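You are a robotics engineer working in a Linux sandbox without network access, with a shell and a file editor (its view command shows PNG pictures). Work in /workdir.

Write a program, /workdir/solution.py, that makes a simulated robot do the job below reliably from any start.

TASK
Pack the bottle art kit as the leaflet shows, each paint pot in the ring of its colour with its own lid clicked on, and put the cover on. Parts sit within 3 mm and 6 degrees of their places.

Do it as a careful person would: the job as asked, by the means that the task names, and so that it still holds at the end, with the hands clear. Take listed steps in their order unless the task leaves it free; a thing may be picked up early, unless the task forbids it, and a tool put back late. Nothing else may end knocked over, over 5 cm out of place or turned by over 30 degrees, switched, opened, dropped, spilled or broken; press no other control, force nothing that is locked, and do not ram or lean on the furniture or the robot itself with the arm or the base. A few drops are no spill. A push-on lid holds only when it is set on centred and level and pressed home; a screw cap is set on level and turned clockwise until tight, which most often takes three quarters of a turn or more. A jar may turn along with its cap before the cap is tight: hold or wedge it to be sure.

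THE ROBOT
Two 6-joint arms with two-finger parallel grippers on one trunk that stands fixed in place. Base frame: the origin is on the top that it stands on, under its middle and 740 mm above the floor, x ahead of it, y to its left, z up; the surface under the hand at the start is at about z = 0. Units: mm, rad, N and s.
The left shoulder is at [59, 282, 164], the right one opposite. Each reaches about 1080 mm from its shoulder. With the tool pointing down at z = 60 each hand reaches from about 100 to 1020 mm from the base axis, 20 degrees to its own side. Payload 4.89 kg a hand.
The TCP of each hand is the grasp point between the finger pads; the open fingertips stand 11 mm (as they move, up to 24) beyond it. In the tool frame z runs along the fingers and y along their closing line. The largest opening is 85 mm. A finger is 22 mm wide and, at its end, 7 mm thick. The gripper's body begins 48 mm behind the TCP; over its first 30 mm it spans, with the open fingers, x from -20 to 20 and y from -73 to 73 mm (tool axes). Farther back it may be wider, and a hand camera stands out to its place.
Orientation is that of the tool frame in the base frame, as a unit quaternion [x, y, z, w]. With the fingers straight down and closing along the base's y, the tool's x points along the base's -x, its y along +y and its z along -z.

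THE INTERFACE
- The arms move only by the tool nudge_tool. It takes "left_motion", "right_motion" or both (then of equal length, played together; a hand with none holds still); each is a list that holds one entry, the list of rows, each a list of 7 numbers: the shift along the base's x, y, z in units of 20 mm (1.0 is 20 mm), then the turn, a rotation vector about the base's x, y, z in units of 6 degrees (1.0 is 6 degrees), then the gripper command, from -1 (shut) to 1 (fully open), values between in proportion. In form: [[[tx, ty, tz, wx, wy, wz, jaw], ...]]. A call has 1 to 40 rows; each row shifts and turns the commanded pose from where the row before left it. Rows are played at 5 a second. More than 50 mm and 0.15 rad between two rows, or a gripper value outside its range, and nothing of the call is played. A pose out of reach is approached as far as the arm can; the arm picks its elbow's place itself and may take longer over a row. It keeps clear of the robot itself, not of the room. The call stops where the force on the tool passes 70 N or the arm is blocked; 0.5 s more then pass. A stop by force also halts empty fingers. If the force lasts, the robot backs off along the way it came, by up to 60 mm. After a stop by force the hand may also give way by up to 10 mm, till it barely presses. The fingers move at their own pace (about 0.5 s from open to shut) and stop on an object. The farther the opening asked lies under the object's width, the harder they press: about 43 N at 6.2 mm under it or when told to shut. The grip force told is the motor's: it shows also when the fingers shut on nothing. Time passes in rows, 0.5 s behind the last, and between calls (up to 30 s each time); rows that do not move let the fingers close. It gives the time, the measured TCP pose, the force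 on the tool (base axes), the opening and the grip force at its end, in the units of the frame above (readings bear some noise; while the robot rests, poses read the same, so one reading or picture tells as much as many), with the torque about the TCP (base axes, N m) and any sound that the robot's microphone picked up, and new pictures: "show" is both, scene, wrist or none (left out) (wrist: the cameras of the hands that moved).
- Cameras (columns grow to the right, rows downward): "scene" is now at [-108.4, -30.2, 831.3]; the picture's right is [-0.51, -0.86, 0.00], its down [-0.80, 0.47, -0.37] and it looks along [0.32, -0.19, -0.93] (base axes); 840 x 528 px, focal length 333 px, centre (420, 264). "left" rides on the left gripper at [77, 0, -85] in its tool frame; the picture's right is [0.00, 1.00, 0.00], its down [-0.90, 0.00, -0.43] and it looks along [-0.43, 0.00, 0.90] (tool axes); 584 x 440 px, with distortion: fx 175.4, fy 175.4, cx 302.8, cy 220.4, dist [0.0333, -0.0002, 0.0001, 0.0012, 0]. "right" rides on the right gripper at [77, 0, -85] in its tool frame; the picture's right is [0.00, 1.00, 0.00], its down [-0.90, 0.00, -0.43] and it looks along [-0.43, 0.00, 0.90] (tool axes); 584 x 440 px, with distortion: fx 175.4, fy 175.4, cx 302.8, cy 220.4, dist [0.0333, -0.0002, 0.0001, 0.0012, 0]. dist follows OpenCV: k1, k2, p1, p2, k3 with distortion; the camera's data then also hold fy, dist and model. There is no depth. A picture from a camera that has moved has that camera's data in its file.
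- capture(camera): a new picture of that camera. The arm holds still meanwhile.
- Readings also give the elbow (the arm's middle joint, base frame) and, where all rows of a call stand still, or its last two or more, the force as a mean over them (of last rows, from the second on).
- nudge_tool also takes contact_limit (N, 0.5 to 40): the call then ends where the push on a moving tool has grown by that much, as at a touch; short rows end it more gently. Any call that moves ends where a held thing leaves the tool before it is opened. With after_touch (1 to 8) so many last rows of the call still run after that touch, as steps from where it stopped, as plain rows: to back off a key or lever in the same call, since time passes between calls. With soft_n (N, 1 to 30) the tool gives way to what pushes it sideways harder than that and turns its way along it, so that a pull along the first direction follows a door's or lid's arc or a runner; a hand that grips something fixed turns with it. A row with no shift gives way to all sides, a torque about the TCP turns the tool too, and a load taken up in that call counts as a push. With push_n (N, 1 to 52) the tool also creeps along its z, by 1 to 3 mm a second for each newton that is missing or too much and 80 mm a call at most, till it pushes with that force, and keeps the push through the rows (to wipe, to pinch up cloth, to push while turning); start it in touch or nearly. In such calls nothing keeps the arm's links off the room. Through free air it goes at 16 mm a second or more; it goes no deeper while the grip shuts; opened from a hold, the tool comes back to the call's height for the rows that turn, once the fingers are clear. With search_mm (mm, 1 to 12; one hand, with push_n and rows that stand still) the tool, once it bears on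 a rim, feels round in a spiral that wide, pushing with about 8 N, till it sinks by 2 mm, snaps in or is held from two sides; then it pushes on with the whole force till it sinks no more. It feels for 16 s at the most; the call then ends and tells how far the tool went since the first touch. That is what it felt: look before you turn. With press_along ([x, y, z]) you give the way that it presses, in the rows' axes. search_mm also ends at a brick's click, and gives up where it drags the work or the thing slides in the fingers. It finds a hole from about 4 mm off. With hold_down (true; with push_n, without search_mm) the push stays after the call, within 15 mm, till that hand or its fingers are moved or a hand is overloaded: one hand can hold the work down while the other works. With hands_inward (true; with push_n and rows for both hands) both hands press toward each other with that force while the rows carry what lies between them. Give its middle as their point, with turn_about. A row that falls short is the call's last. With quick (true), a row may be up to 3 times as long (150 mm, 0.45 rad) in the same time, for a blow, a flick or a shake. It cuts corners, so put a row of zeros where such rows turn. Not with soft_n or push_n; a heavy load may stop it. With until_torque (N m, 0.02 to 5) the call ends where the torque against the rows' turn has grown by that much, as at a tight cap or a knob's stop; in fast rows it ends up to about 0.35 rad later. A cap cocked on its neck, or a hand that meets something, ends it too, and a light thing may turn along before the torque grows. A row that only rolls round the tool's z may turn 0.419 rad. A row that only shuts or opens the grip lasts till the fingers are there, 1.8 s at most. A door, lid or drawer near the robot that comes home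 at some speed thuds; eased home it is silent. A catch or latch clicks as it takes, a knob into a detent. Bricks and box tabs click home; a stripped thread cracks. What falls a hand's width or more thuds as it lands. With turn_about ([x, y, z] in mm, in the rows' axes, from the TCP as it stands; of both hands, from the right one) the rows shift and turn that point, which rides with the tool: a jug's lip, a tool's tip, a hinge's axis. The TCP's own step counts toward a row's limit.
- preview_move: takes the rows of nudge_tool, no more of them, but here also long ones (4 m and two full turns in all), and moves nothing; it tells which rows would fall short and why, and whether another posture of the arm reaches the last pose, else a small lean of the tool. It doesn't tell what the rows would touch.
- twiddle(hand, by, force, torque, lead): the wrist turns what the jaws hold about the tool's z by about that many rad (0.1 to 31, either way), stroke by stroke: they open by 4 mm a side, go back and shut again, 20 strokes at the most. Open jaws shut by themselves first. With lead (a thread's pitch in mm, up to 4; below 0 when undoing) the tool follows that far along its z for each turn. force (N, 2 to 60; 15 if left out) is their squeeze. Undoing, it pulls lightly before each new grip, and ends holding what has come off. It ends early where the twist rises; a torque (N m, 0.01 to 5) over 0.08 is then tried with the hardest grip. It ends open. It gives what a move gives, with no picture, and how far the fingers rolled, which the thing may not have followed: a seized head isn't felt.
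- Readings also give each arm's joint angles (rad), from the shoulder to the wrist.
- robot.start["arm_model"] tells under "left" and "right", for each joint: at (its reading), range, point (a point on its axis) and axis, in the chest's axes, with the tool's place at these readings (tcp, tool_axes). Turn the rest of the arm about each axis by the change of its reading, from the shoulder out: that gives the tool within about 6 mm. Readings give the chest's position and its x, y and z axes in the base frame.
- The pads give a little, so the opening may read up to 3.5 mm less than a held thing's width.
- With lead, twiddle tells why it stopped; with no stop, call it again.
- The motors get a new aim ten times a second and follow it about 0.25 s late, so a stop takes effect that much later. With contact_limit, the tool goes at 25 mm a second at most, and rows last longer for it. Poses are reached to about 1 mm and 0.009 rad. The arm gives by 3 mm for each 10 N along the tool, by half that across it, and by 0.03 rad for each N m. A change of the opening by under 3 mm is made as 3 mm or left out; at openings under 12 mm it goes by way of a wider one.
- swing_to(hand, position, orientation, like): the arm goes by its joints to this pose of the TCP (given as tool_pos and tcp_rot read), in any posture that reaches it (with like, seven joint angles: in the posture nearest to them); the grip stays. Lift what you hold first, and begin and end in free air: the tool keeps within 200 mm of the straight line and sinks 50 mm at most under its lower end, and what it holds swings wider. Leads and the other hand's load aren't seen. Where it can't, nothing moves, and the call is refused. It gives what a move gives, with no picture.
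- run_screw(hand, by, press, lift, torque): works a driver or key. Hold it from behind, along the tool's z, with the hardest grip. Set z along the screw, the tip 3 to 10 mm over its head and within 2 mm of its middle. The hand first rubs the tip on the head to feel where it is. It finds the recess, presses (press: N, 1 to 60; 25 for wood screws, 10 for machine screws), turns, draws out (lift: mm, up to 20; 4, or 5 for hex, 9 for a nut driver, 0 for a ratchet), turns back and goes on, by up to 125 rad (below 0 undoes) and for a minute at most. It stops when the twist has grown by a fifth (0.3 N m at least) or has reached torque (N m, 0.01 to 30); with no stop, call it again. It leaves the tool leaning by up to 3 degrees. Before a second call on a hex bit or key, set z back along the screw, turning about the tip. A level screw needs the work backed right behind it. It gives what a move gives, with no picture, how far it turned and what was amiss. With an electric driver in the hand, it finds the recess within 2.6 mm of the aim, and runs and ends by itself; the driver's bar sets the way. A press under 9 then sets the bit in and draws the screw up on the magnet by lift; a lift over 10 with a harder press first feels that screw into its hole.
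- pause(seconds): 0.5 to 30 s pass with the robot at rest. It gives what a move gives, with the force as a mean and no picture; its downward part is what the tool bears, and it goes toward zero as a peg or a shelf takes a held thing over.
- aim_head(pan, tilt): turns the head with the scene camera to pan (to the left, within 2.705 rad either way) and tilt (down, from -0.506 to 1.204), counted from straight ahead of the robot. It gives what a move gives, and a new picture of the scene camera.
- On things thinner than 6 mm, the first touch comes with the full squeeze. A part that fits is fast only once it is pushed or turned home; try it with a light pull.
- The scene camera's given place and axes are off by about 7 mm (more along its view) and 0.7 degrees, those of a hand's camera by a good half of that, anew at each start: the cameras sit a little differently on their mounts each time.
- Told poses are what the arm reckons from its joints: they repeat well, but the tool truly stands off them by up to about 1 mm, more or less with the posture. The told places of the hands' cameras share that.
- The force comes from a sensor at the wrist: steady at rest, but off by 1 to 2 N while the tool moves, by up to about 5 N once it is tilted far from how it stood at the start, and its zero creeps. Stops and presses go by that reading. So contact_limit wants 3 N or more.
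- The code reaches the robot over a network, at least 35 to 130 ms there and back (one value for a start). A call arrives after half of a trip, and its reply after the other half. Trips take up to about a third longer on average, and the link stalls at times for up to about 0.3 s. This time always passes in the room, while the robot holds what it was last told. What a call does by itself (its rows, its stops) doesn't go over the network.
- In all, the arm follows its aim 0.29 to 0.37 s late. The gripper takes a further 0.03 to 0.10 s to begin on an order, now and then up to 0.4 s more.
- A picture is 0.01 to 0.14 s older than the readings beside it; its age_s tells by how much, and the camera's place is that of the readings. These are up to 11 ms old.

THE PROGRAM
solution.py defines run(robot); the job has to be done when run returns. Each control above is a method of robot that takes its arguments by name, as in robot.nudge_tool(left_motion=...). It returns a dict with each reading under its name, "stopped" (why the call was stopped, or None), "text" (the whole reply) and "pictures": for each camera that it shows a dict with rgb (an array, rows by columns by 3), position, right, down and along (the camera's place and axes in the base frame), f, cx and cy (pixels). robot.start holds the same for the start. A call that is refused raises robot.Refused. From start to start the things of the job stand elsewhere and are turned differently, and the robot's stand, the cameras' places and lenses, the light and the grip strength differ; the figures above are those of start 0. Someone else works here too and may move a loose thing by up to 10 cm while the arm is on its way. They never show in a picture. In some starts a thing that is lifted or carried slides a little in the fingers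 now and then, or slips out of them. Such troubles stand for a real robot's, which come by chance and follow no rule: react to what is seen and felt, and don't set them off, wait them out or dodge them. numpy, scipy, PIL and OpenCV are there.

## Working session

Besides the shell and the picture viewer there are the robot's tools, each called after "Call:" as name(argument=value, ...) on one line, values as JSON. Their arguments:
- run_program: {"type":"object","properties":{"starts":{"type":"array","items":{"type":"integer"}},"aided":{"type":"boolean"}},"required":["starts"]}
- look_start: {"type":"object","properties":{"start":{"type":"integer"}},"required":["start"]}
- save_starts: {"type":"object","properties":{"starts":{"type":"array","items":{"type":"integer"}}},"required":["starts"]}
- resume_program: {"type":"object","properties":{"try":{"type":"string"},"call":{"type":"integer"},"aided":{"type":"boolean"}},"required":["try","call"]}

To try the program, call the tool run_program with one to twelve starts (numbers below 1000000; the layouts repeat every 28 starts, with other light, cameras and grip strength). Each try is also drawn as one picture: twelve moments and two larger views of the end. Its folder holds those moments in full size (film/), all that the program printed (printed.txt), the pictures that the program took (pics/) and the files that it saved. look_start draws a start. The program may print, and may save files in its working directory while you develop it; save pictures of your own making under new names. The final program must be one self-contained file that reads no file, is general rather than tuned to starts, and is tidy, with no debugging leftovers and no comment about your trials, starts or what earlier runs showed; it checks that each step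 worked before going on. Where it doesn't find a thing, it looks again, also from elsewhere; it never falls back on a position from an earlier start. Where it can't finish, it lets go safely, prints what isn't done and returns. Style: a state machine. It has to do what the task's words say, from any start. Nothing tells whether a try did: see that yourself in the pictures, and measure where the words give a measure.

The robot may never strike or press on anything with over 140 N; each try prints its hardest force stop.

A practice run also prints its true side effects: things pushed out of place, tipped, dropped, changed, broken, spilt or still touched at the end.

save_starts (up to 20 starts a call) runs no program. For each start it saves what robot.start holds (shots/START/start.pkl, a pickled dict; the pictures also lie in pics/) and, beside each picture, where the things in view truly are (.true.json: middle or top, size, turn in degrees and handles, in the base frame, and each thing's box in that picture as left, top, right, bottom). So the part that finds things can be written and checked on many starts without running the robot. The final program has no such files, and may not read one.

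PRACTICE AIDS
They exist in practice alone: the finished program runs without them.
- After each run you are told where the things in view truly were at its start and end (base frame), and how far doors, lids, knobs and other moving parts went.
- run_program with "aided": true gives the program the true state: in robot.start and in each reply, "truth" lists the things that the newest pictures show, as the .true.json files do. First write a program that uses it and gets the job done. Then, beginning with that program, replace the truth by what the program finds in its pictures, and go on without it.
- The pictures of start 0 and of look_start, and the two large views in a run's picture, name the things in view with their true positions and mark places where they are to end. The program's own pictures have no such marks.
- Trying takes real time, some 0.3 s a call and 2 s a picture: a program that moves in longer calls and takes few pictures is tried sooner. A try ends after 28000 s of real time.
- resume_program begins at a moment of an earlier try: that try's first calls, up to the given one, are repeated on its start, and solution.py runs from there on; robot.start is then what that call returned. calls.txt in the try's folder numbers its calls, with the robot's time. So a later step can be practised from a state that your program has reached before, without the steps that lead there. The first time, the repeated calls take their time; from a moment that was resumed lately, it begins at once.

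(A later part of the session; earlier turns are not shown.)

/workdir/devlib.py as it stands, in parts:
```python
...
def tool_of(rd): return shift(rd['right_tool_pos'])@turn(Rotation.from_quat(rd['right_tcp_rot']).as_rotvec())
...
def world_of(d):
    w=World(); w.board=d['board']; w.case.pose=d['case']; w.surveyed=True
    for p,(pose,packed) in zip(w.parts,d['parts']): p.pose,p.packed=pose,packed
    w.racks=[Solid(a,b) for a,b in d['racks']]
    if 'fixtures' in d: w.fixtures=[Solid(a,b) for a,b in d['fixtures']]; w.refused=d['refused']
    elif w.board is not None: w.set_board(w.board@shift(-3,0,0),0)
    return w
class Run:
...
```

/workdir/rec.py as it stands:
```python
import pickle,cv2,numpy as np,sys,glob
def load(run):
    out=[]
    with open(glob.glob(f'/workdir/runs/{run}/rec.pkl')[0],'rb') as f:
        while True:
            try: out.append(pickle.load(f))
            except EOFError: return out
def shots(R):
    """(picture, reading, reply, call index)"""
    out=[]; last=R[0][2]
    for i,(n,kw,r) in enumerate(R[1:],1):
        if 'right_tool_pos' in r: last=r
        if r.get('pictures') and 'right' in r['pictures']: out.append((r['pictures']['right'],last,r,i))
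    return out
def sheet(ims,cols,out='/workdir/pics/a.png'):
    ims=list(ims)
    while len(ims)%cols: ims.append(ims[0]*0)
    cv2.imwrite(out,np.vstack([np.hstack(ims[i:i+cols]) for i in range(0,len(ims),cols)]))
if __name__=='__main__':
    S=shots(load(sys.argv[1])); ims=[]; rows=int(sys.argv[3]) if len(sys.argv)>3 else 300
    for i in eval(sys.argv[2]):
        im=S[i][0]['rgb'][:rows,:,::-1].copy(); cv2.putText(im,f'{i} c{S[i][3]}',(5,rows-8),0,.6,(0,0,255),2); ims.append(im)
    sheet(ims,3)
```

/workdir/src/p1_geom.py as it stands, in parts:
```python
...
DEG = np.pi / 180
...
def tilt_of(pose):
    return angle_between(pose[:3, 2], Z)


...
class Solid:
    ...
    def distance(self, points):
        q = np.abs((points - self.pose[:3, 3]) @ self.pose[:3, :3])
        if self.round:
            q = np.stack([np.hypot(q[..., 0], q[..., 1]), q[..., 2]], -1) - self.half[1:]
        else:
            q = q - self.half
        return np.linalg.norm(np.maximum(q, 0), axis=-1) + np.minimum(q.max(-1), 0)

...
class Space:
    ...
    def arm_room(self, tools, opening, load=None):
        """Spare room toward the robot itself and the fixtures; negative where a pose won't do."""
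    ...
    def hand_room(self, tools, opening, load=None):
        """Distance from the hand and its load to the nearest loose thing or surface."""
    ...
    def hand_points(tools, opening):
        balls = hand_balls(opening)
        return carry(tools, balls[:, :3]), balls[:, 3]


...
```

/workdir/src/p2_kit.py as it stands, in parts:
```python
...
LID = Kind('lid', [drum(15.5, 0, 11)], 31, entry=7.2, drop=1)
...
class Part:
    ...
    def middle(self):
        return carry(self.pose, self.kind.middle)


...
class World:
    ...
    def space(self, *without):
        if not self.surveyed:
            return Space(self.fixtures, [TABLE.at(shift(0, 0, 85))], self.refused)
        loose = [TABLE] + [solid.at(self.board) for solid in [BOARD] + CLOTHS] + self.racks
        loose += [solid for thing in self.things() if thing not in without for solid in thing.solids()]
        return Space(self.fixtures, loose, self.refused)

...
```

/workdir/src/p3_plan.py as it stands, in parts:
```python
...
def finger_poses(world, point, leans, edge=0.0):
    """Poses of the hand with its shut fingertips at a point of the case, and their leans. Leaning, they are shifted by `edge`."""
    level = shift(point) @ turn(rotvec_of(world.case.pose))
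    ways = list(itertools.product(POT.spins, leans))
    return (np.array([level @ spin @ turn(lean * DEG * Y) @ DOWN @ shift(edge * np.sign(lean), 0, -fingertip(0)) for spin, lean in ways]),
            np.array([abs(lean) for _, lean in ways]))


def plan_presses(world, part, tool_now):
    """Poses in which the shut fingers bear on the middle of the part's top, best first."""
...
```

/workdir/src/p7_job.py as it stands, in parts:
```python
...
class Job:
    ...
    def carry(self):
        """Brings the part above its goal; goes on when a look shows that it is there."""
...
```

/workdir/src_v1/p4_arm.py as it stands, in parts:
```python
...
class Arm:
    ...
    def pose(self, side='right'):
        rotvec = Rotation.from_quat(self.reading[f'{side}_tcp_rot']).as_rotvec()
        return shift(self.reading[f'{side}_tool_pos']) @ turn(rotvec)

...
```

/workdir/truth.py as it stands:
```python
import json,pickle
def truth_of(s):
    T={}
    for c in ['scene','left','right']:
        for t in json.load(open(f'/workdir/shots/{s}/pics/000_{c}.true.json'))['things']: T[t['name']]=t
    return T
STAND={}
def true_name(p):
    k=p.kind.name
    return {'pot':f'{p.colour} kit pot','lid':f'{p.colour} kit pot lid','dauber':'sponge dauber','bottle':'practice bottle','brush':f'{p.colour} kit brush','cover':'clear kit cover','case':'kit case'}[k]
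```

```bash
cd /workdir && cat src/p7_job.py
```

```text
# ---------------------------------------------------------------------------
# The job, as a state machine: each state does one step, checks it and returns the next state
# ---------------------------------------------------------------------------
# Places (x, y) above which the camera looks the table over, and those for a wider search.
SURVEY = [(390, -480), (390, -270), (390, -60), (390, 130), (390, 300), (250, 280), (110, 240), (20, 230), (25, 130),
          (110, 60), (250, 100), (250, -150), (110, -130), (250, -400)]
OUTSKIRTS = [(250, -560), (400, -600), (470, -400), (470, 280), (380, 420), (200, 400), (-20, 270), (-20, 140), (30, -170), (140, -270)]
SURVEY_HEIGHT, SEARCH_HEIGHT = 170.0, 125.0
TOUCH = 4.0                 # N: what counts as a touch
MOST_TRIES, MOST_SETBACKS = 14, 25


class Job:
    def __init__(self, robot):
        self.robot, self.world = robot, World()
        self.arm = Arm(robot, self.world.refused)
        self.mount = told_mount(robot.start['pictures']['right'], self.arm.pose())
        self.balance = np.ones(3, np.float32)
        self.views = []             # of the survey
        self.part = None            # the part in work
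        self.transfer = None
        self.hold = None            # of the part in the hand
        self.last_seen = {}         # where lost things were
        self.tries = Counter()
        self.audited = False

    # -- helpers
    def count(self, key, most, problem):
        self.tries[key] += 1
        if self.tries[key] > most:
            raise Stuck(problem)

    def look(self):
        view = View(self.robot.capture(camera='right')['pictures']['right'], self.arm.pose(), self.arm.width, self.mount)
        add_layers(view, self.balance)
        DUMP(self)  #DBG
        return view

    def route(self, goal):
        if self.hold is None:
            return plan_route(self.world.space(), self.arm.pose(), goal, max(self.arm.opening, self.arm.width))
        space, load = self.world.space(self.part), carry(self.hold.pose, self.part.kind.skin)
        sag = 0.3 * max(np.abs(load[:, 0]).max() - 30, 0)           # of the ends of a long part, should it swing between the pads
        routes = (plan_route(space, self.arm.pose(), goal, self.hold.width, load, 12 + share * sag) for share in (1, 0.5, 0)[2 * (sag < 3):])
        return next(filter(None, routes), None)

    def go(self, goals):
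        """Goes to the first of the goals to which a way is free, and returns its number, or None."""
        for number, goal in enumerate(goals):
            legs = self.route(goal)
            if legs:
                self.arm.follow(legs, 40 if self.hold is None else 28)
                return number
        return None

    def look_from(self, places, height, yaw=0.0):
        """Views from above those of the places that can be reached, with the hand turned to about that yaw."""
        views = []
        self.arm.opening = FULL_OPENING
        for x, y in places:
            tools = np.array([shift(x, y, height) @ turn((yaw + more * DEG) * Z) @ DOWN @ shift(-CAMERA_AT[0], 0, 0)
                              for more in (0, 30, -30, 60, -60, 90, -90, 135, -135, 180)])
            if self.go(tools[self.world.space().arm_room(tools, FULL_OPENING) > 0][:3]) is not None:
                views.append(self.look())
        return views

    def lose(self, thing):
        LOG('LOST', str(thing))  #DBG
        self.last_seen[thing] = thing.middle()
        thing.missed_at.append(thing.middle())
        if thing is not self.world.case:
            thing.pose, thing.packed = None, False

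    def holding(self):
        return self.hold is not None and abs(self.arm.width - self.hold.width) < 3.5

    def look_at_load(self, seated=False):
        """Measures the held part and, in the same picture, the place that it is to go to."""
        if not self.holding():
            raise Trouble(f'the {self.part} slipped out of the fingers')
        view = self.look()
        seen = self.hold.measure(view, seated)
        self.part.pose = view.tool @ self.hold.pose
        if self.transfer.spot is None and self.tries[self.part, 'anew'] < 3 and (not seen or self.hold.has_slid() and self.part.kind.round):
            self.tries[self.part, 'anew'] += 1
            self.tries['aside'] += 1
            raise Trouble(f'the {self.part} has shifted between the fingers')
        if self.transfer.spot is None and not track_case(self.world, view, self.part.kind is COVER):
            self.lose(self.world.case)
            raise Trouble('the case is not where it was')
        LOG('  load', REC.n, self.part.middle(), TRUE(self.part), 'off', np.array(self.world.offset(self.part)))  #DBG

    # -- states: finding things
    def park(self):
        self.look_from(SURVEY[:1], SURVEY_HEIGHT)
        self.arm.park_left()
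        return self.survey

    def survey(self):
        self.count('survey', 3, 'the board and the case are not found')
        again = self.tries['survey'] > 1
        self.views = self.look_from(SURVEY + OUTSKIRTS * again, SURVEY_HEIGHT, 0.5 * again)
        self.balance = colour_balance(self.views)
        for view in self.views:
            add_layers(view, self.balance)
        world = self.world
        board = find_board(self.views)
        if board is None:
            return self.survey
        world.set_board(board, find_leaflet(board, self.views))
        found = candidates(world, world.case, self.views)
        if not found:
            return self.survey
        world.case.pose = found[0][1]
        return self.check_camera

    def check_camera(self):
        """Looks at the case's rings with the wrist rolled four ways, and so learns how the camera sits."""
        world, close = self.world, []
        middle = carry(world.case.pose, (-40, 25, 0))
        joints = joints_for((shift(max(middle[0], 150), max(middle[1], -180), SEARCH_HEIGHT) @ DOWN)[None])
        for roll in (-120, -40, 40, 120):
            joints[0, 5] = roll * DEG
            if self.go(link_frames(joints)[-1]) is not None:
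                close.append(self.look())
        found = calibrate(world, self.mount, close, self.views)
        if found is None:
            return self.survey
        self.mount, world.case.pose = found
        for view in self.views:
            view.set_mount(self.mount)
        board = fit_board(world.board, self.views)
        world.set_board(board, find_leaflet(board, self.views))
        LOG('board', board[:2, 3], yaw_of(board) / DEG, find_leaflet(board, self.views))  #DBG
        identify(world, world.parts, self.views)
        world.note_racks()
        world.surveyed = all(part.pose is not None for part in world.parts)
        self.views = []
        return self.choose

    def search(self):
        """Looks for what is missing: around where it was, then all over the table, then from other sides."""
        world = self.world
        missing = [part for part in world.parts if part.pose is None]
        self.count('search', 4, 'not found: ' + ', '.join(map(str, missing or self.last_seen)))
        world.surveyed, yaw = False, yaw_of(self.arm.pose() @ DOWN.T)
        if self.tries['search'] == 1 and self.last_seen:
            views = []
            for place in self.last_seen.values():
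                if not best_views(world, world.case, views, place)[2:]:
                    views += self.look_from(circle(65, 0, 4, place)[:, :2], SEARCH_HEIGHT + 10, yaw)
        else:
            views = self.look_from(SURVEY + OUTSKIRTS, SURVEY_HEIGHT, (0.5, 0, -0.5, 1)[self.tries['search'] - 1])
        world.surveyed = True
        if world.case in self.last_seen and not self.refind_case(views):
            return self.search
        identify(world, missing, views, 0.6 if self.tries['search'] == 1 else 0.5)
        world.note_racks() if not self.tries['transfer'] else None
        self.last_seen = {thing: place for thing, place in self.last_seen.items() if thing.pose is None}
        if any(part.pose is None for part in missing):
            return self.search
        self.tries['search'] = 0
        return self.choose

    def refind_case(self, views):
        world = self.world
        guesses = [(world.case.pose, best_views(world, world.case, views, world.case.pose[:3, 3]))]
        for pose, shown in guesses + [found[1:] for found in candidates(world, world.case, views)[:3]]:
            before = world.case.pose
            world.set_case(pose)
            if any(track_case(world, view) for view in shown):
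                return True
            world.set_case(before)
        return False

    # -- states: deciding
    def choose(self):
        """Takes up the leaflet's next step."""
        world = self.world
        if self.last_seen or any(part.pose is None for part in world.parts):
            return self.search
        part = self.part = next((part for part in world.parts if not part.packed), None)
        if part is None:
            return self.finish
        sideways, upward, angle = world.offset(part)
        LOG('CHOOSE', str(part), REC.n, round(REC.clock), np.array([sideways, upward, angle]))  #DBG
        if sideways < 2.6 + 2 * (part.home and part.kind is LID) and upward < part.kind.entry - 3 + 2 * part.home and angle < 5:
            if part.home or upward < 2.2 and part.kind is not LID:
                part.packed = True
                return self.choose
            if self.tries[part, 'press'] < 2:
                return self.press
        self.count(part, MOST_TRIES, f'the {part} does not go into its place')
        if not self.tries['transfer'] and self.tries['slide'] < 2 and plan_slide(world) is not None:
            return self.slide_case
        planners = [plan_transfer, plan_clearing, plan_rescue]
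        if part.kind is COVER and not self.audited:
            if sideways > 155:
                return self.audit
            if part.missed_at:          # it fell on the kit: set it aside first, so as to look the kit over
                planners.insert(0, plan_rescue)
        self.transfer = next(filter(None, (plan(world, part, self.arm.pose()) for plan in planners)), None)
        if self.transfer is None:
            self.count((part, 'room'), 2, f'the hand has no room to take the {part} to its place')
            self.lose(part)
            return self.search
        self.part = self.transfer.part
        LOG('  plan', str(self.part), 'cost', self.transfer.pick.cost, 'lean', hand_lean(self.transfer.pick.tool[None]), 'open', self.transfer.pick.opening, 'spot', None if self.transfer.spot is None else self.transfer.spot[:3, 2:].T.ravel())  #DBG
        return self.approach

    def audit(self):
        """Before the cover goes on: is everything still in its place?"""
        world = self.world
        views = self.look_from(carry(world.case.pose, [(-50, 0, 0), (50, 0, 0)])[:, :2], SEARCH_HEIGHT, yaw_of(self.arm.pose() @ DOWN.T))
        if not [view for view in views if track_case(world, view)]:
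            self.lose(world.case)
            return self.search
        for part in world.parts:
            if part.packed and part.kind is not POT:
                borne_out, fit = check_seated(world, part, part.pose, views)
                LOG('  audit', str(part), fit.support, fit.length, fit.change * (1, 1, 1, 57, 57, 57))  #DBG
                part.pose, part.packed = fit.pose, False
                if not borne_out:
                    self.lose(part)
        self.audited = True
        return self.choose

    def slide_case(self):
        """With the shut fingers in its middle well, slides the case away from the robot's stand."""
        self.tries['slide'] += 1
        world, arm = self.world, self.arm
        step = plan_slide(world)
        arm.opening = 0.0
        tips = plan_drags(world, step, arm.pose())[:6]
        number = self.go(raised(tool, LOOK_HEIGHT) for tool in tips)
        if number is None:
            return self.choose
        in_case = inverse(world.case.pose) @ tips[number]
        if not track_case(world, self.look()):
            self.lose(world.case)
            return self.search
        tool = world.case.pose @ in_case
        if not arm.feel([(raised(tool, 14), 5), (tool, 2)], TOUCH):
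            arm.feel([(shift(step + 2.5 * unit(step)) @ tool, 2.5)], 15)
            world.set_case(shift((arm.pose() - tool)[:3, 3] * (1, 1, 0) - 2.5 * unit(step)) @ world.case.pose)
            arm.feel([(shift(-1.5 * unit(step)) @ arm.pose(), 1)], 15)
        arm.withdraw(LOOK_HEIGHT)
        if not track_case(world, self.look()):
            self.lose(world.case)
        return self.choose

    # -- states: a transfer
    def approach(self):
        """Goes above the part and makes sure that it and its neighbours are still where they were."""
        world, part, pick = self.world, self.part, self.transfer.pick
        self.arm.opening = pick.width + 18
        if self.go([raised(pick.tool, LOOK_HEIGHT, pick.along)]) is None:
            self.look_from([(330, -100)], SURVEY_HEIGHT)
            return self.choose
        view = self.look()
        for other in world.parts:
            if other is not part and not other.packed and gap(other.pose, part.pose) < 130 and best_views(world, other, [view], other.middle()):
                borne_out, fit = refit(world, other, view)
                if not borne_out and fit.share > 0.9 and fit.support < 0.35:
                    self.lose(other)
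        borne_out, fit = refit(world, part, view)
        LOG('  look', REC.n, borne_out, fit.support, fit.length, (fit.pose - part.pose)[:3, 3], carry(fit.pose, part.kind.middle), TRUE(part))  #DBG
        if not borne_out:
            self.lose(part)
        if self.last_seen:
            return self.search
        part.pose = fit.pose
        tool = part.pose @ pick.grasp
        free = np.isfinite(rate_columns(world.space(part), tool[None], pick.along, (0, 4.5, 18, 35), pick.opening)[0])
        return self.grasp if free and gap(tool, pick.tool) < 5 else self.choose

    def grasp(self):
        arm, part, pick = self.arm, self.part, self.transfer.pick
        tool = part.pose @ pick.grasp
        if arm.opening != pick.opening:
            arm.set_opening(pick.opening)
        if arm.feel([(raised(tool, 40, pick.along), 5), (raised(tool, 6, pick.along), 5), (tool, 2)], TOUCH + 1) and gap(arm.pose(), tool) > 2:
            arm.withdraw(40, pick.along)
            self.lose(part)
            self.tries[part, 'met'] += 1
            self.world.refused += [tool] * (self.tries[part, 'met'] > 1)
            raise Trouble(f'the fingers met something above the {part}')
        arm.heard_click = part.home = self.audited = False
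        arm.set_opening(max(pick.width - 14, 0))
        self.tries['transfer'] += 1
        self.tries[part, 'press'] = self.tries['aside'] = self.tries['carry'] = self.tries['insert'] = 0
        guess = shift((inverse(arm.pose()) @ tool)[:3, 3] * (1, 0, 1)) @ inverse(pick.grasp)
        self.hold = Hold(self.world, part, pick.width, self.look(), guess)
        LOG('  grip', REC.n, arm.width, (inverse(arm.pose()) @ tool)[:3, 3], arm.force)  #DBG
        if not self.holding():
            raise Trouble(f'the fingers did not close on the {part}')
        upward = np.isfinite(rate_columns(self.world.space(part), tool[None], Z, (8, 18, 35, LOOK_HEIGHT), pick.width)[0])
        arm.withdraw(LOOK_HEIGHT, Z if upward else pick.along)
        return self.carry

    def carry(self):
        """Brings the part above its goal; goes on when a look shows that it is there."""
        if not self.holding():
            raise Trouble(f'the {self.part} slipped out of the fingers')
        self.tries['carry'] += 1
        transfer = self.transfer
        up, near = transfer.surface()[:3, 2], self.arm.pose() if self.tries['carry'] > 1 else None
        tools = [raised(tool, ABOVE_PLACE, up) for _, tool, _ in transfer.places(self.hold.pose, near)[:6]]
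        if self.tries['carry'] > 5 or self.go(tools) is None:
            raise Trouble(f'no way is free for the {self.part}')
        self.look_at_load()
        ways = transfer.places(self.hold.pose, self.arm.pose())
        if ways and angle_of(ways[0][1] @ inverse(self.arm.pose())) < 4 * DEG and gap(raised(ways[0][1], ABOVE_PLACE, up), self.arm.pose()) < 6:
            return self.insert if transfer.spot is None else self.set_down
        return self.carry

    def aim(self):
        """The tool's pose with the part at its goal, the height above that at which to let go, and the way up."""
        ways = self.transfer.places(self.hold.pose, self.arm.pose())
        if not ways or angle_of(ways[0][1] @ inverse(self.arm.pose())) > 12 * DEG:
            return None
        return ways[0][1], ways[0][2], self.transfer.surface()[:3, 2]

    def insert(self):
        """Lets the part down into its seat; where it meets the rim, lifts it and tries a little beside."""
        arm, part, entry = self.arm, self.part, self.transfer.entry
        tool, drop, up = self.aim()
        arm.feel([(raised(tool, ABOVE_PLACE - 6, up), 5)] * (self.tries['insert'] == 0) + [(raised(tool, entry + 4, up), 5)], TOUCH + 1)
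        self.look_at_load()
        aim = self.aim()
        if aim:
            tool, drop, up = aim
            beside = [(0, 0), (0, 0), (0.8, 0), (-0.8, 0), (0, 0.8), (0, -0.8), (1.6, 0), (-1.6, 0)][self.tries['insert']]
            tool = tool @ shift(*beside, 0)
            end = drop if drop else -1.2
            arm.feel([(raised(tool, entry + 3.5, up), 0.8), (raised(tool, max(entry - 3, end + 1), up), 1.2), (raised(tool, end, up), 1.6)], TOUCH)
            self.look_at_load(seated=True)
            LOG('  INSERT', str(part), self.tries['insert'], 'drop', drop, 'force', arm.force, np.array(self.world.offset(part)))  #DBG
            sideways, upward, _ = self.world.offset(part)
            if upward < (entry + drop) / 2 and sideways < 4:
                return self.release
        self.tries['insert'] += 1
        if self.tries['insert'] >= 6 and part.kind is LID and part.missed_at:
            arm.withdraw(40, self.transfer.surface()[:3, 2])
            self.hold = Hold(self.world, part, self.hold.width, self.look(), self.hold.pose @ LID_TURNED_OVER)
            self.tries['aside'] += 1
            raise Trouble(f'the {part} does not sink onto its pot, and is taken to be upside down')
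        if self.tries['insert'] >= 8:
            raise Trouble(f'the {part} keeps meeting the rim of its seat')
        if self.aim():
            return self.insert
        arm.withdraw(25)
        return self.carry

    def set_down(self):
        tool, _, up = self.aim()
        self.arm.feel([(raised(tool, 10, up), 5), (raised(tool, -7, up), 1.3)], TOUCH)
        if (self.arm.pose() - tool)[2, 3] > 9 or not self.holding():
            raise Trouble(f'the {self.part} did not come down on the board')
        return self.release

    def release(self):
        arm, part, transfer = self.arm, self.part, self.transfer
        pose, up = arm.pose() @ self.hold.pose, transfer.surface()[:3, 2]
        width, self.hold = self.hold.width, None
        arm.set_opening(width + 5)
        if arm.width < width + 2:
            arm.set_opening(width + 7)
        goal = transfer.goal()
        part.pose = goal if part.kind.round else min((goal @ spin for spin in part.kind.spins), key=lambda p: angle_of(p @ inverse(pose)))
        if part.kind is LID and transfer.spot is None:
            arm.withdraw(14 + hand_lean(arm.pose()[None])[0] / 5, up)
            return self.press
        arm.withdraw(LOOK_HEIGHT, up)
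        return self.check

    def press(self):
        """Presses a lid on till it clicks, or another part down that stands proud, with the shut fingers."""
        arm, part, world = self.arm, self.part, self.world
        self.tries[part, 'press'] += 1
        up = world.case.pose[:3, 2]
        tools = plan_presses(world, part, arm.pose())[:8]
        arm.set_opening(0.0)
        number = 0
        if not tools or gap(arm.pose(), tools[0]) > 20 or angle_of(tools[0] @ inverse(arm.pose())) > 16 * DEG:
            arm.withdraw(25, up)
            number = self.go(raised(tool, 30, up) for tool in tools)
            if number is None:
                raise Trouble(f'the hand has no room to press the {part}')
        tool = tools[number]
        arm.feel([(raised(tool, 4, up), 3), (raised(tool, -2, up), 1.2)], TOUCH)
        for force in (18, 32, 50) if part.kind is LID else (8,):
            if not (arm.heard_click and part.kind is LID):
                arm.stay(6, push_n=force, press_along=(-up).tolist())
                LOG('  push', force, arm.force, (arm.pose() - tool)[:3, 3])  #DBG
        proud = carry(inverse(world.case.pose) @ arm.pose(), hand_balls(0)[:, :3])[:, 2].min() - carry(part.place, part.kind.skin)[:, 2].max()
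        part.home = arm.heard_click if part.kind is LID else proud < 1.2
        LOG('  proud', proud, part.home)  #DBG
        arm.heard_click = False
        arm.play(blend(arm.pose(), raised(arm.pose(), 12, up), 0, 2), contact_limit=40)
        arm.opening = part.kind.width + 18
        arm.withdraw(LOOK_HEIGHT - 20, up)
        return self.check

    def check(self):
        """Looks whether the part is where it was put."""
        world, part = self.world, self.part
        view = self.look()
        if world.offset(part)[0] > 8:
            borne_out, fit = refit(world, part, view)
        else:
            in_case = inverse(world.case.pose) @ part.pose
            if not track_case(world, view, part.kind is COVER) and part.kind is not COVER:
                self.lose(world.case)
            borne_out, fit = check_seated(world, part, world.case.pose @ in_case, [view])
        part.pose = fit.pose
        LOG('  check', REC.n, borne_out, fit.support, fit.length, fit.change * (1, 1, 1, 57, 57, 57), np.array(world.offset(part)), TRUE(part), TRUE(world.case))  #DBG
        if not borne_out:
            self.lose(part)
        elif part.kind is POT and world.offset(part)[0] < 2:
            world.part(LID, part.colour).place[:2, 3] = carry(inverse(world.case.pose) @ part.pose, (0, 0, 28))[:2]
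        return self.choose

    # -- states: trouble and the end
    def recover(self):
        """Frees the hand: a part that is still held is carried on or set aside, one that fell is looked for."""
        arm = self.arm
        if self.hold is not None and not self.holding():
            self.part.pose = arm.pose() @ self.hold.pose
            self.lose(self.part)
            width, self.hold = self.hold.width, None
            arm.set_opening(min(max(arm.width, width) + 5, FULL_OPENING))
        load = None if self.hold is None else carry(self.hold.pose, self.part.kind.skin)
        if self.world.space(self.part).hand_room(arm.pose()[None], arm.width, load)[0] < 20:
            arm.withdraw(40)
        if self.hold is None:
            return self.choose if self.world.case.pose is not None and self.tries['survey'] else self.survey
        self.tries['aside'] += 1
        self.tries['carry'] = self.tries['insert'] = 0
        if self.tries['aside'] == 1 and not self.last_seen:
            return self.carry
        self.part.pose = arm.pose() @ self.hold.pose
        for spot in handy_spots(self.world, self.part, (0, 90, 180)) if self.tries['aside'] < 6 else ():
            aside = Transfer(self.world, self.part, spot, most_drop=6.0)
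            if aside.places(self.hold.pose):
                self.transfer = aside
                return self.carry
        return self.carry if self.tries['aside'] < 5 and not self.last_seen else self.let_go

    def let_go(self):
        """Lowers a part for which there is no better way till it touches something, and opens."""
        arm = self.arm
        arm.feel([(raised(arm.pose(), -arm.pose()[2, 3]), 3)], TOUCH)
        self.part.pose = arm.pose() @ self.hold.pose
        self.lose(self.part)
        self.hold = None
        arm.set_opening(arm.width + 8)
        arm.withdraw(LOOK_HEIGHT)
        return self.choose

    def finish(self):
        """Lets go of what may be held and takes the hand clear."""
        if self.holding():
            self.let_go()
        self.hold = None
        self.arm.opening = max(self.arm.opening, 40)
        tool = self.arm.pose()
        self.go(shift(x, y, max(tool[2, 3], 220)) @ shift(-tool[:3, 3]) @ tool for x, y in (tool[:2, 3], (330, -150), (330, 50)))


def run(robot):
    job = Job(robot)
    state = job.park
    while state is not None:
        try:
            try:
                state = state()
            except (Trouble, robot.Refused) as trouble:
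                print(f'Setback: {trouble}.')
                LOG('SETBACK', REC.n, str(trouble))  #DBG
                job.count('setback', MOST_SETBACKS, 'too many setbacks')
                state = job.recover if state != job.finish else None
        except Stuck as stuck:
            print(f'Cannot go on: {stuck}.')
            LOG('STUCK', REC.n, str(stuck))  #DBG
            state = job.finish if state != job.finish else None
    left = [str(part) for part in job.world.parts if not part.packed]
    print('Not done: ' + ', '.join(left) + '.' if left else 'The kit is packed and covered.')
```

```bash
cd /workdir && cat devlib.py dev_rec.py build.py && grep -n "" runs/029_start64/log.txt | sed -n '/CHOOSE white lid/,$p' | head -60
```

```text
import glob,os
for f in sorted(glob.glob('/workdir/src/p*.py')): exec(compile(open(f).read(),f,'exec'))
from rec import load,shots,sheet
from truth import true_name
np.set_printoptions(precision=2,suppress=True,linewidth=200)
RUNS=sorted(os.path.basename(r) for r in glob.glob('/workdir/runs/01[12]_*'))
def tool_of(rd): return shift(rd['right_tool_pos'])@turn(Rotation.from_quat(rd['right_tcp_rot']).as_rotvec())
_r=load('011_start0')[0][2]; TOLD=told_mount(_r['pictures']['right'],tool_of(_r))
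def views_of(S,mount=TOLD): return [View(p,tool_of(rd),rd['right_gripper_width'],mount) for p,rd,_,_ in S]
def true_pose(p,t):
    R=turn(t['yaw']*DEG*Z)
    if p.kind is BRUSH: R=R@turn(90*DEG*Y)
    elif p.kind is BOTTLE: R=turn((t['yaw']+90)*DEG*Z)
    elif t['tilt']: R=turn((1 if p.kind is LID else -1)*t['tilt']*DEG*Y)@(R if not p.kind.round else np.eye(4))
    mid=p.kind.middle if p.kind is not CASE else np.array([0,0,17-FOAM_TOP])
    return shift(t['centre'])@R@shift(-mid)
def true_world(S):
    T={}
    for s in S[::-1]:
        for t in s[2].get('truth',[]): T[t['name']]=t
    w=World()
    for p in [w.case]+w.parts:
        if true_name(p) in T: p.pose=true_pose(p,T[true_name(p)])
    return w
def overlay(view,items,centre,half=45,k=4):
    c=np.round(view.project(np.array(centre,float))).astype(int); x0,y0=c-half
    im=cv2.warpAffine(view.image[:,:,::-1].copy(),np.array([[k,0,-x0*k],[0,k,-y0*k]],float),(2*half*k,2*half*k),flags=cv2.INTER_CUBIC).clip(0,255).astype(np.uint8)
    for shape,pose,*h in items:
        s=Sighting(view,shape,pose,1.5,*h)
        for p,m,c in zip(view.project(s.points),s.misses,s.contrast):
            cv2.circle(im,tuple(np.round((p-(x0,y0))*k).astype(int)),1,(0,255,0) if abs(m)<.7 and c>3.5 else (255,0,255),-1)
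    return im
VERB=False
def LOG(*a):
    if VERB: print(*[np.round(x,2) if isinstance(x,(np.ndarray,np.floating,float)) else x for x in a])
import pickle
def setup(run,n=12,layers=True):
    S=shots(load(run)); tw=true_world(S[:12]); m,c,board,bal=pickle.load(open(f'/workdir/cal/{run}.pkl','rb'))
    V=views_of(S[:n],m)
    for v in V*layers: add_layers(v,bal)
    w=World(); w.board=tw.board=board; w.case.pose=c
    return S,tw,V,w,m,bal

class REC: n=0; clock=0
def TRUE(p): return ''

def dumps(run):
    out=[]
    with open(f'/workdir/runs/{run}/dump.pkl','rb') as f:
        while True:
            try: out.append(pickle.load(f))
            except EOFError: return out
def world_of(d):
    w=World(); w.board=d['board']; w.case.pose=d['case']; w.surveyed=True
    for p,(pose,packed) in zip(w.parts,d['parts']): p.pose,p.packed=pose,packed
    w.racks=[Solid(a,b) for a,b in d['racks']]
    if 'fixtures' in d: w.fixtures=[Solid(a,b) for a,b in d['fixtures']]; w.refused=d['refused']
    elif w.board is not None: w.set_board(w.board@shift(-3,0,0),0)
    return w
class Run:
    def __init__(s,run):
        s.name=run; s.R=load(run); s.S={x[3]:x for x in shots(s.R)}; s.D={d['n']:d for d in dumps(run)}
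    def view(s,n,layers=True):
        d=s.D[n]; v=views_of([s.S[n]],d['mount'])[0]
        if layers: add_layers(v,d['bal'])
        return v
    def truth(s,n,part):
        return next((t for t in s.S[n][2].get('truth',[]) if t['name']==true_name(part)),None)
    def tool(s,n): return tool_of(s.S[n][1])


# ---- development only
import pickle as _pk, time as _tm
def LOG(*a):
    with open('log.txt','a') as f: print(*[np.round(x,2).tolist() if isinstance(x,(np.ndarray,np.floating,float)) else x for x in a],file=f)
class Recorder:
    def __init__(s,robot):
        s._r=robot; s.start=robot.start; s.Refused=robot.Refused; s.n=0; s.clock=0; s.truth={}
        _pk.dump(('start',{},robot.start),open('rec.pkl','wb'))
    def __getattr__(s,name):
        f=getattr(s._r,name)
        def call(**kw):
            r=f(**kw); s.n+=1; s.clock=r.get('clock',s.clock)
            for t in r.get('truth') or []: s.truth[t['name']]=(t,s.n)
            q=dict(r)
            if q.get('pictures'): q['pictures']={k:dict(v) for k,v in q['pictures'].items()}
            with open('rec.pkl','ab') as o: _pk.dump((name,kw,q),o)
            return r
        return call
def TRUE(p):
    k=p.kind.name
    n={'pot':f'{p.colour} kit pot','lid':f'{p.colour} kit pot lid','dauber':'sponge dauber','bottle':'practice bottle','brush':f'{p.colour} kit brush','cover':'clear kit cover','case':'kit case'}[k]
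    if n not in REC.truth: return ''
    t,i=REC.truth[n]
    return f"T{[int(c) for c in t['centre']]} y{t['yaw']:.0f} t{t['tilt']}"+(f'@{i}' if i<REC.n else '')
def DUMP(j):
    w=j.world
    d=dict(n=REC.n,mount=j.mount,bal=j.balance,board=w.board,fixtures=[(f.pose,f.half) for f in w.fixtures],refused=list(w.refused),case=w.case.pose,parts=[(p.pose,p.packed) for p in w.parts],racks=[(r.pose,r.half) for r in w.racks],
           part=None if j.part is None else w.parts.index(j.part),held=None if j.hold is None else j.hold.pose,state=__import__('sys')._getframe(2).f_code.co_name,
           grasp=j.transfer.pick.grasp if j.transfer is not None and j.transfer.pick is not None else None)
    with open('dump.pkl','ab') as o: _pk.dump(d,o)
import sys,glob,re
# build.py final | dev [body]
mode=sys.argv[1]
src=''.join(open(f).read() for f in sorted(glob.glob('/workdir/src/p*.py')))
if mode=='final':
    src=''.join(l for l in src.splitlines(True) if not l.rstrip().endswith('#DBG'))
else:
    src+=open('/workdir/dev_rec.py').read()
    src+=open(sys.argv[2]).read() if len(sys.argv)>2 else '\n_run=run\ndef run(robot):\n    global REC\n    REC=Recorder(robot)\n    _run(REC)\n'
open('/workdir/solution.py','w').write(src)
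273:CHOOSE white lid 293 522 [257.33, -33.09, 0.37]
274:  plan white lid cost 0.02 lean [0.0] open 49 spot None
275:  look 295 True 0.66 49.3 [0.65, 0.45, 0.11] [421.92, 276.72, 14.5] 
276:  hold 0.67 43.37 [-0.03, 0.0, -0.03, -0.01, -0.02, -0.0]
277:  grip 298 31.3 [-0.28, -0.07, -0.48] [0.1, 0.6, 0.8]
278:  held 0.61 47.3 | loose 0.68 [0.54, 0.04, -0.52, -0.0, -0.27, -0.0] 
279:  case 0.91 292.07 [0.03, 0.04, 0.55, -0.12, -0.1, -0.13]
280:  load 301 [267.3, 71.2, 86.23]  off [1.14, 39.87, 0.16]
281:  held 0.7 47.3 | loose 0.68 [1.46, 0.01, -1.81, 0.0, 0.35, 0.0] 
282:  case 0.87 284.2 [0.18, 0.05, 0.18, -0.03, -0.16, 0.1]
283:  load 303 [266.2, 70.01, 57.73]  off [0.65, 11.33, 0.43]
284:  call 304 [267.5, 70.2, 67.0] F [0.3, -0.1, 1.8] w 31.3 stopped in row 12 (right hand): the force on the tool changed by as much as was asked; the []
285:  held 0.68 47.3 | loose 0.68 [0.01, -0.0, -0.01, 0.0, -0.01, 0.0] 
286:  case 0.9 273.88 [-0.05, -0.09, -0.0, -0.06, 0.11, 0.02]
287:  load 305 [267.11, 70.16, 47.63]  off [0.33, 1.15, 0.4]
288:  INSERT white lid 0 drop 0.0 force [0.3, -0.1, 1.8] [0.33, 1.15, 0.4]
289:SETBACK 309 the hand has no room to press the white lid
290:CHOOSE white lid 309 547 [0.0, 0.0, 0.0]
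291:SETBACK 311 the hand has no room to press the white lid
292:CHOOSE white lid 311 549 [0.0, 0.0, 0.0]
293:  plan white lid cost 0.21 lean [0.12] open 49 spot None
294:  look 313 True 0.58 48.93 [-0.11, 0.34, 0.05] [266.67, 70.49, 46.54] 
295:  hold 0.59 42.03 [-0.1, 0.01, -0.12, 0.0, -0.07, 0.0]
296:  grip 316 31.3 [0.33, -0.0, 0.08] [-0.6, -0.2, 1.8]
297:  held 0.63 42.3 | loose 0.66 [0.24, -0.03, -0.43, 0.0, -0.14, -0.0] 
298:  case 0.87 296.05 [0.01, 0.05, -0.09, -0.06, -0.03, -0.03]
299:  load 319 [266.87, 70.37, 86.46]  off [0.24, 40.09, 0.21]
300:  held 0.78 42.3 | loose 0.78 [0.02, -0.0, 0.0, -0.0, -0.01, -0.0] 
301:  case 0.87 282.54 [0.12, -0.05, -0.03, -0.02, -0.08, 0.06]
302:  load 321 [267.13, 70.37, 57.46]  off [0.47, 11.19, 0.3]
303:  held 0.78 42.3 | loose 0.78 [0.04, 0.0, -0.01, 0.0, -0.01, 0.0] 
304:  case 0.9 276.09 [-0.02, -0.1, 0.09, 0.04, 0.09, -0.07]
305:  load 323 [266.37, 70.18, 46.56]  off [0.38, 0.12, 0.2]
306:  INSERT white lid 0 drop 0.0 force [0.3, -0.5, 3.9] [0.38, 0.12, 0.2]
307:SETBACK 327 the hand has no room to press the white lid
308:CHOOSE white lid 327 573 [0.0, 0.0, 0.0]
309:SETBACK 329 the hand has no room to press the white lid
310:CHOOSE white lid 329 575 [0.0, 0.0, 0.0]
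311:  plan white lid cost 0.2 lean [0.07] open 49 spot None
312:  look 331 True 0.58 48.98 [-0.4, 0.51, 0.04] [266.32, 70.56, 46.47] 
313:  hold 0.67 42.04 [0.01, 0.03, -0.09, -0.0, -0.06, 0.0]
314:  grip 334 31.3 [0.46, -0.1, 0.05] [0.6, -0.3, 1.0]
315:  held 0.67 49.63 | loose 0.67 [0.04, 0.02, -0.07, -0.0, -0.04, 0.0] 
316:  case 0.86 296.83 [0.05, 0.02, -0.1, -0.05, -0.05, 0.04]
317:  load 337 [266.13, 70.31, 86.36]  off [0.65, 40.07, 0.24]
318:  held 0.76 49.63 | loose 0.76 [0.04, -0.03, 0.02, 0.0, 0.0, -0.0] 
319:  case 0.89 284.72 [-0.45, 0.07, 0.14, 0.05, -0.0, 0.03]
320:  load 339 [267.43, 70.32, 57.87]  off [0.71, 11.43, 0.35]
321:  call 340 [266.0, 70.4, 66.4] F [0.4, 0.0, 1.2] w 31.3 stopped in row 12 (right hand): the force on the tool changed by as much as was asked; the []
322:  held 0.72 49.64 | loose 0.72 [0.07, 0.04, 0.03, -0.0, -0.0, 0.0] 
323:  case 0.91 276.89 [0.31, 0.02, 0.02, -0.05, 0.12, -0.11]
324:  load 341 [266.43, 70.46, 46.56]  off [0.57, 0.01, 0.24]
325:  INSERT white lid 0 drop 0.0 force [0.4, 0.0, 1.2] [0.57, 0.01, 0.24]
326:SETBACK 345 the hand has no room to press the white lid
327:CHOOSE white lid 345 598 [0.0, 0.0, 0.0]
328:SETBACK 347 the hand has no room to press the white lid
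329:CHOOSE white lid 347 601 [0.0, 0.0, 0.0]
330:  plan white lid cost 0.2 lean [0.1] open 49 spot None
331:  look 349 True 0.61 48.99 [-0.2, 0.7, 0.06] [266.69, 70.81, 46.61] 
332:  hold 0.52 43.35 [0.04, -0.01, -0.04, 0.0, -0.05, 0.0]
```

```bash
cd /workdir && cat > t39.py <<'E'
from devlib import *
r=Run('029_start64'); d=r.D[305]; w=world_of(d)
part=w.part(LID,'white'); part.pose=w.case.pose@part.place
tool=tool_of(r.R[307][2])
print(tool[:3,3],len(w.refused))
tools=plan_presses(w,part,tool); print(len(tools))
for p in w.parts: print(p,p.packed,p.middle(),tilt_of(p.pose)/DEG)
up=w.case.pose[:3,2]
top = part.middle() + up * ((carry(part.pose, part.kind.skin) - part.middle()) @ up).max()
T,leans=finger_poses(w, top, (0, 12, -12, 24, -24, 36, -36), edge=11)
sp=w.space(part)
print(sp.hand_room(T,0)[:14], sp.arm_room(T,0)[:14])
for s in sp.loose:
    pts,rad=sp.hand_points(T[:1],0)
    dd=(s.distance(pts)-rad).min()
    if dd<3: print(s.pose[:3,3],s.half,dd)
E
python3 t39.py; sed -n 225,272p runs/029_start64/log.txt | cut -c1-200
```

```text
[267.7  70.1  81. ] 0
0
green pot True [313.31  22.93  34.07] 0.15372924641533062
yellow pot True [313.09  69.57  33.35] 0.37941877770819255
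blue pot True [312.79 117.01  32.7 ] 0.32618541392062317
green lid True [313.73  23.23  46.56] 0.23989399764237973
yellow lid True [312.96  69.63  46.81] 0.30210774859432343
blue lid True [312.71 117.19  47.08] 0.24671604022087598
black pot True [267.54  22.98  31.83] 0.24021689183536163
white pot True [266.93  70.13  35.96] 0.2768053800959664
red pot True [267.33 116.92  32.88] 0.2548583014112373
black lid True [267.58  23.33  45.23] 0.20041158622071178
white lid False [267.21  69.92  46.4 ] 0.17601692274397515
red lid False [435.23 350.95  14.38] 5.750999305537342e-05
sponge dauber False [380.51 -75.31  29.53] 4.8678539650791254e-05
white bottle False [443.52  69.88  18.97] 0.00010308904799769729
purple brush False [ 271.76 -248.3    24.05] 90.52170876253524
orange brush False [ 221.41 -247.93   24.31] 90.26655252718504
clear cover False [ 493.4  -315.66   45.35] 0.00020098809596939772
[0.92 0.93 0.93 0.93 0.93 0.93 0.93 0.92 0.93 0.93 0.93 0.93 0.93 0.93] [ 73.37  83.39  65.49  95.59  60.3  109.5   57.69  73.37  86.06  62.14  99.82  53.36 113.76  47.34]
[266.88  70.13  46.96] [12. 12.  4.] 0.923113562192551
  grip 249 28.1 [0.38, 0.35, -0.62] [0.5, 0.0, 1.7]
  held 0.94 88.61 | loose 0.94 [0.02, -0.0, 0.06, -0.0, -0.05, -0.0] 
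  case 0.88 312.05 [0.25, 0.18, 0.14, 0.31, -0.07, -0.01]
  load 252 [267.47, 116.95, 72.67] T[268, 118, 73] y-67 t0 off [0.54, 39.54, 0.35]
  held 0.96 88.61 | loose 0.96 [-0.04, -0.02, 0.07, 0.0, -0.04, -0.0] 
  case 0.89 276.54 [-0.23, -0.59, -0.09, -0.25, 0.2, -0.1]
  load 254 [266.17, 117.46, 49.27] T[267, 118, 49] y-67 t1 off [0.85, 15.93, 0.37]
  held 0.79 69.01 | loose 0.79 [-0.04, -0.01, 0.13, 0.0, 0.07, -0.0] 
  case 0.91 245.63 [0.04, 0.37, 0.1, -0.01, -0.18, 0.11]
  load 256 [267.37, 116.75, 35.07] T[268, 117, 35] y-67 t0 off [0.36, 1.93, 0.12]
  INSERT red pot 0 drop 2.25 force [0.0, -0.1, 0.6] [0.36, 1.93, 0.12]
  case 0.87 340.12 [-0.01, 0.05, -0.17, -0.13, 0.02, 0.06]
  check 259 True 0.77 78.01 [-0.02, 0.15, -0.17, -0.02, -0.15, -0.0] [0.15, -0.17, 0.15] T[268, 117, 33] y-67 t0 T[262, 22, 26] y-90 t0
CHOOSE red pot 259 456 [0.15, -0.17, 0.15]
CHOOSE black lid 259 456 [403.01, -32.14, 4.62]
  plan black lid cost 2.48 lean [7.67] open 49 spot None
  look 261 True 0.93 45.16 [0.73, 0.87, 1.4] [392.23, 407.23, 15.68] 
  hold 0.41 41.23 [0.58, 0.01, 0.28, -0.0, 0.05, -0.0]
  grip 264 30.8 [0.05, 0.28, -0.68] [-0.7, -0.5, 0.5]
  held 0.13 38.64 | loose 0.83 [0.91, 0.06, 1.56, -0.0, 0.19, 0.0] SLID
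SETBACK 267 the black lid has shifted between the fingers
  held 0.86 38.68 | loose 0.86 [-0.16, 0.05, -0.03, -0.0, -0.01, 0.0] 
  load 269 [445.58, -33.66, 55.0]  off [186.95, 8.51, 0.18]
  call 270 [449.8, -35.9, 37.5] F [-0.2, 0.5, 1.3] w 31.3 stopped in row 15 (right hand): the force on the tool changed by as much as was asked; the []
  check 273 True 0.95 44.71 [0.93, -0.42, -0.1, -0.0, -0.0, 0.0] [186.79, -31.98, 0.06]  T[262, 22, 26] y-90 t0
CHOOSE black lid 273 487 [186.79, -31.98, 0.06]
  plan black lid cost 0.02 lean [0.0] open 49 spot None
  look 275 True 0.94 49.43 [-0.18, -0.08, -0.0] [445.34, -33.54, 14.5] 
  hold 0.86 44.22 [-0.01, -0.01, 0.17, 0.0, 0.07, 0.0]
  grip 278 31.3 [-0.14, 0.04, -0.58] [0.2, -0.2, 1.1]
  held 0.86 49.63 | loose 0.86 [0.02, -0.03, -0.03, -0.0, -0.02, 0.0] 
  case 0.9 305.42 [-0.08, 0.23, -0.17, 0.22, 0.05, -0.06]
  load 281 [268.33, 23.43, 86.83]  off [1.05, 40.68, 0.25]
  held 0.91 49.63 | loose 0.91 [-0.05, -0.0, -0.05, -0.0, -0.01, 0.0] 
  case 0.93 296.82 [0.09, -0.39, -0.02, -0.14, 0.09, 0.04]
  load 283 [266.92, 23.06, 57.03]  off [0.35, 10.91, 0.22]
  call 284 [267.6, 23.3, 66.5] F [0.2, 0.0, 2.1] w 31.3 stopped in row 11 (right hand): the force on the tool changed by as much as was asked; the []
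  held 0.89 49.63 | loose 0.89 [-0.13, -0.0, -0.09, 0.0, -0.01, -0.0] 
  case 0.92 290.14 [-0.04, 0.32, 0.13, -0.09, -0.16, 0.02]
  load 285 [267.59, 23.22, 47.03]  off [0.25, 0.79, 0.37]
  INSERT black lid 0 drop 0.0 force [0.2, 0.0, 2.1] [0.25, 0.79, 0.37]
  call 289 [267.3, 22.7, 75.5] F [0.9, 0.2, 1.3] w 0.0 stopped in row 7 (right hand): the force on the tool changed by as much as was asked; the  []
  call 290 [268.0, 23.5, 73.7] F [-1.6, -2.5, 18.3] w 0.0  ['heard: snap']
  push 18 [-1.6, -2.5, 18.3] [0.45, 0.52, -1.84]
  proud -1.89 True
  case 0.88 291.28 [-0.15, -0.09, -0.53, 0.26, 0.22, 0.03]
  check 293 True 0.67 50.58 [-0.4, 0.03, -1.22, 0.02, -0.01, -0.0] [0.4, -1.22, 0.02]  T[262, 23, 26] y-90 t0
CHOOSE black lid 293 522 [0.4, -1.22, 0.02]
```

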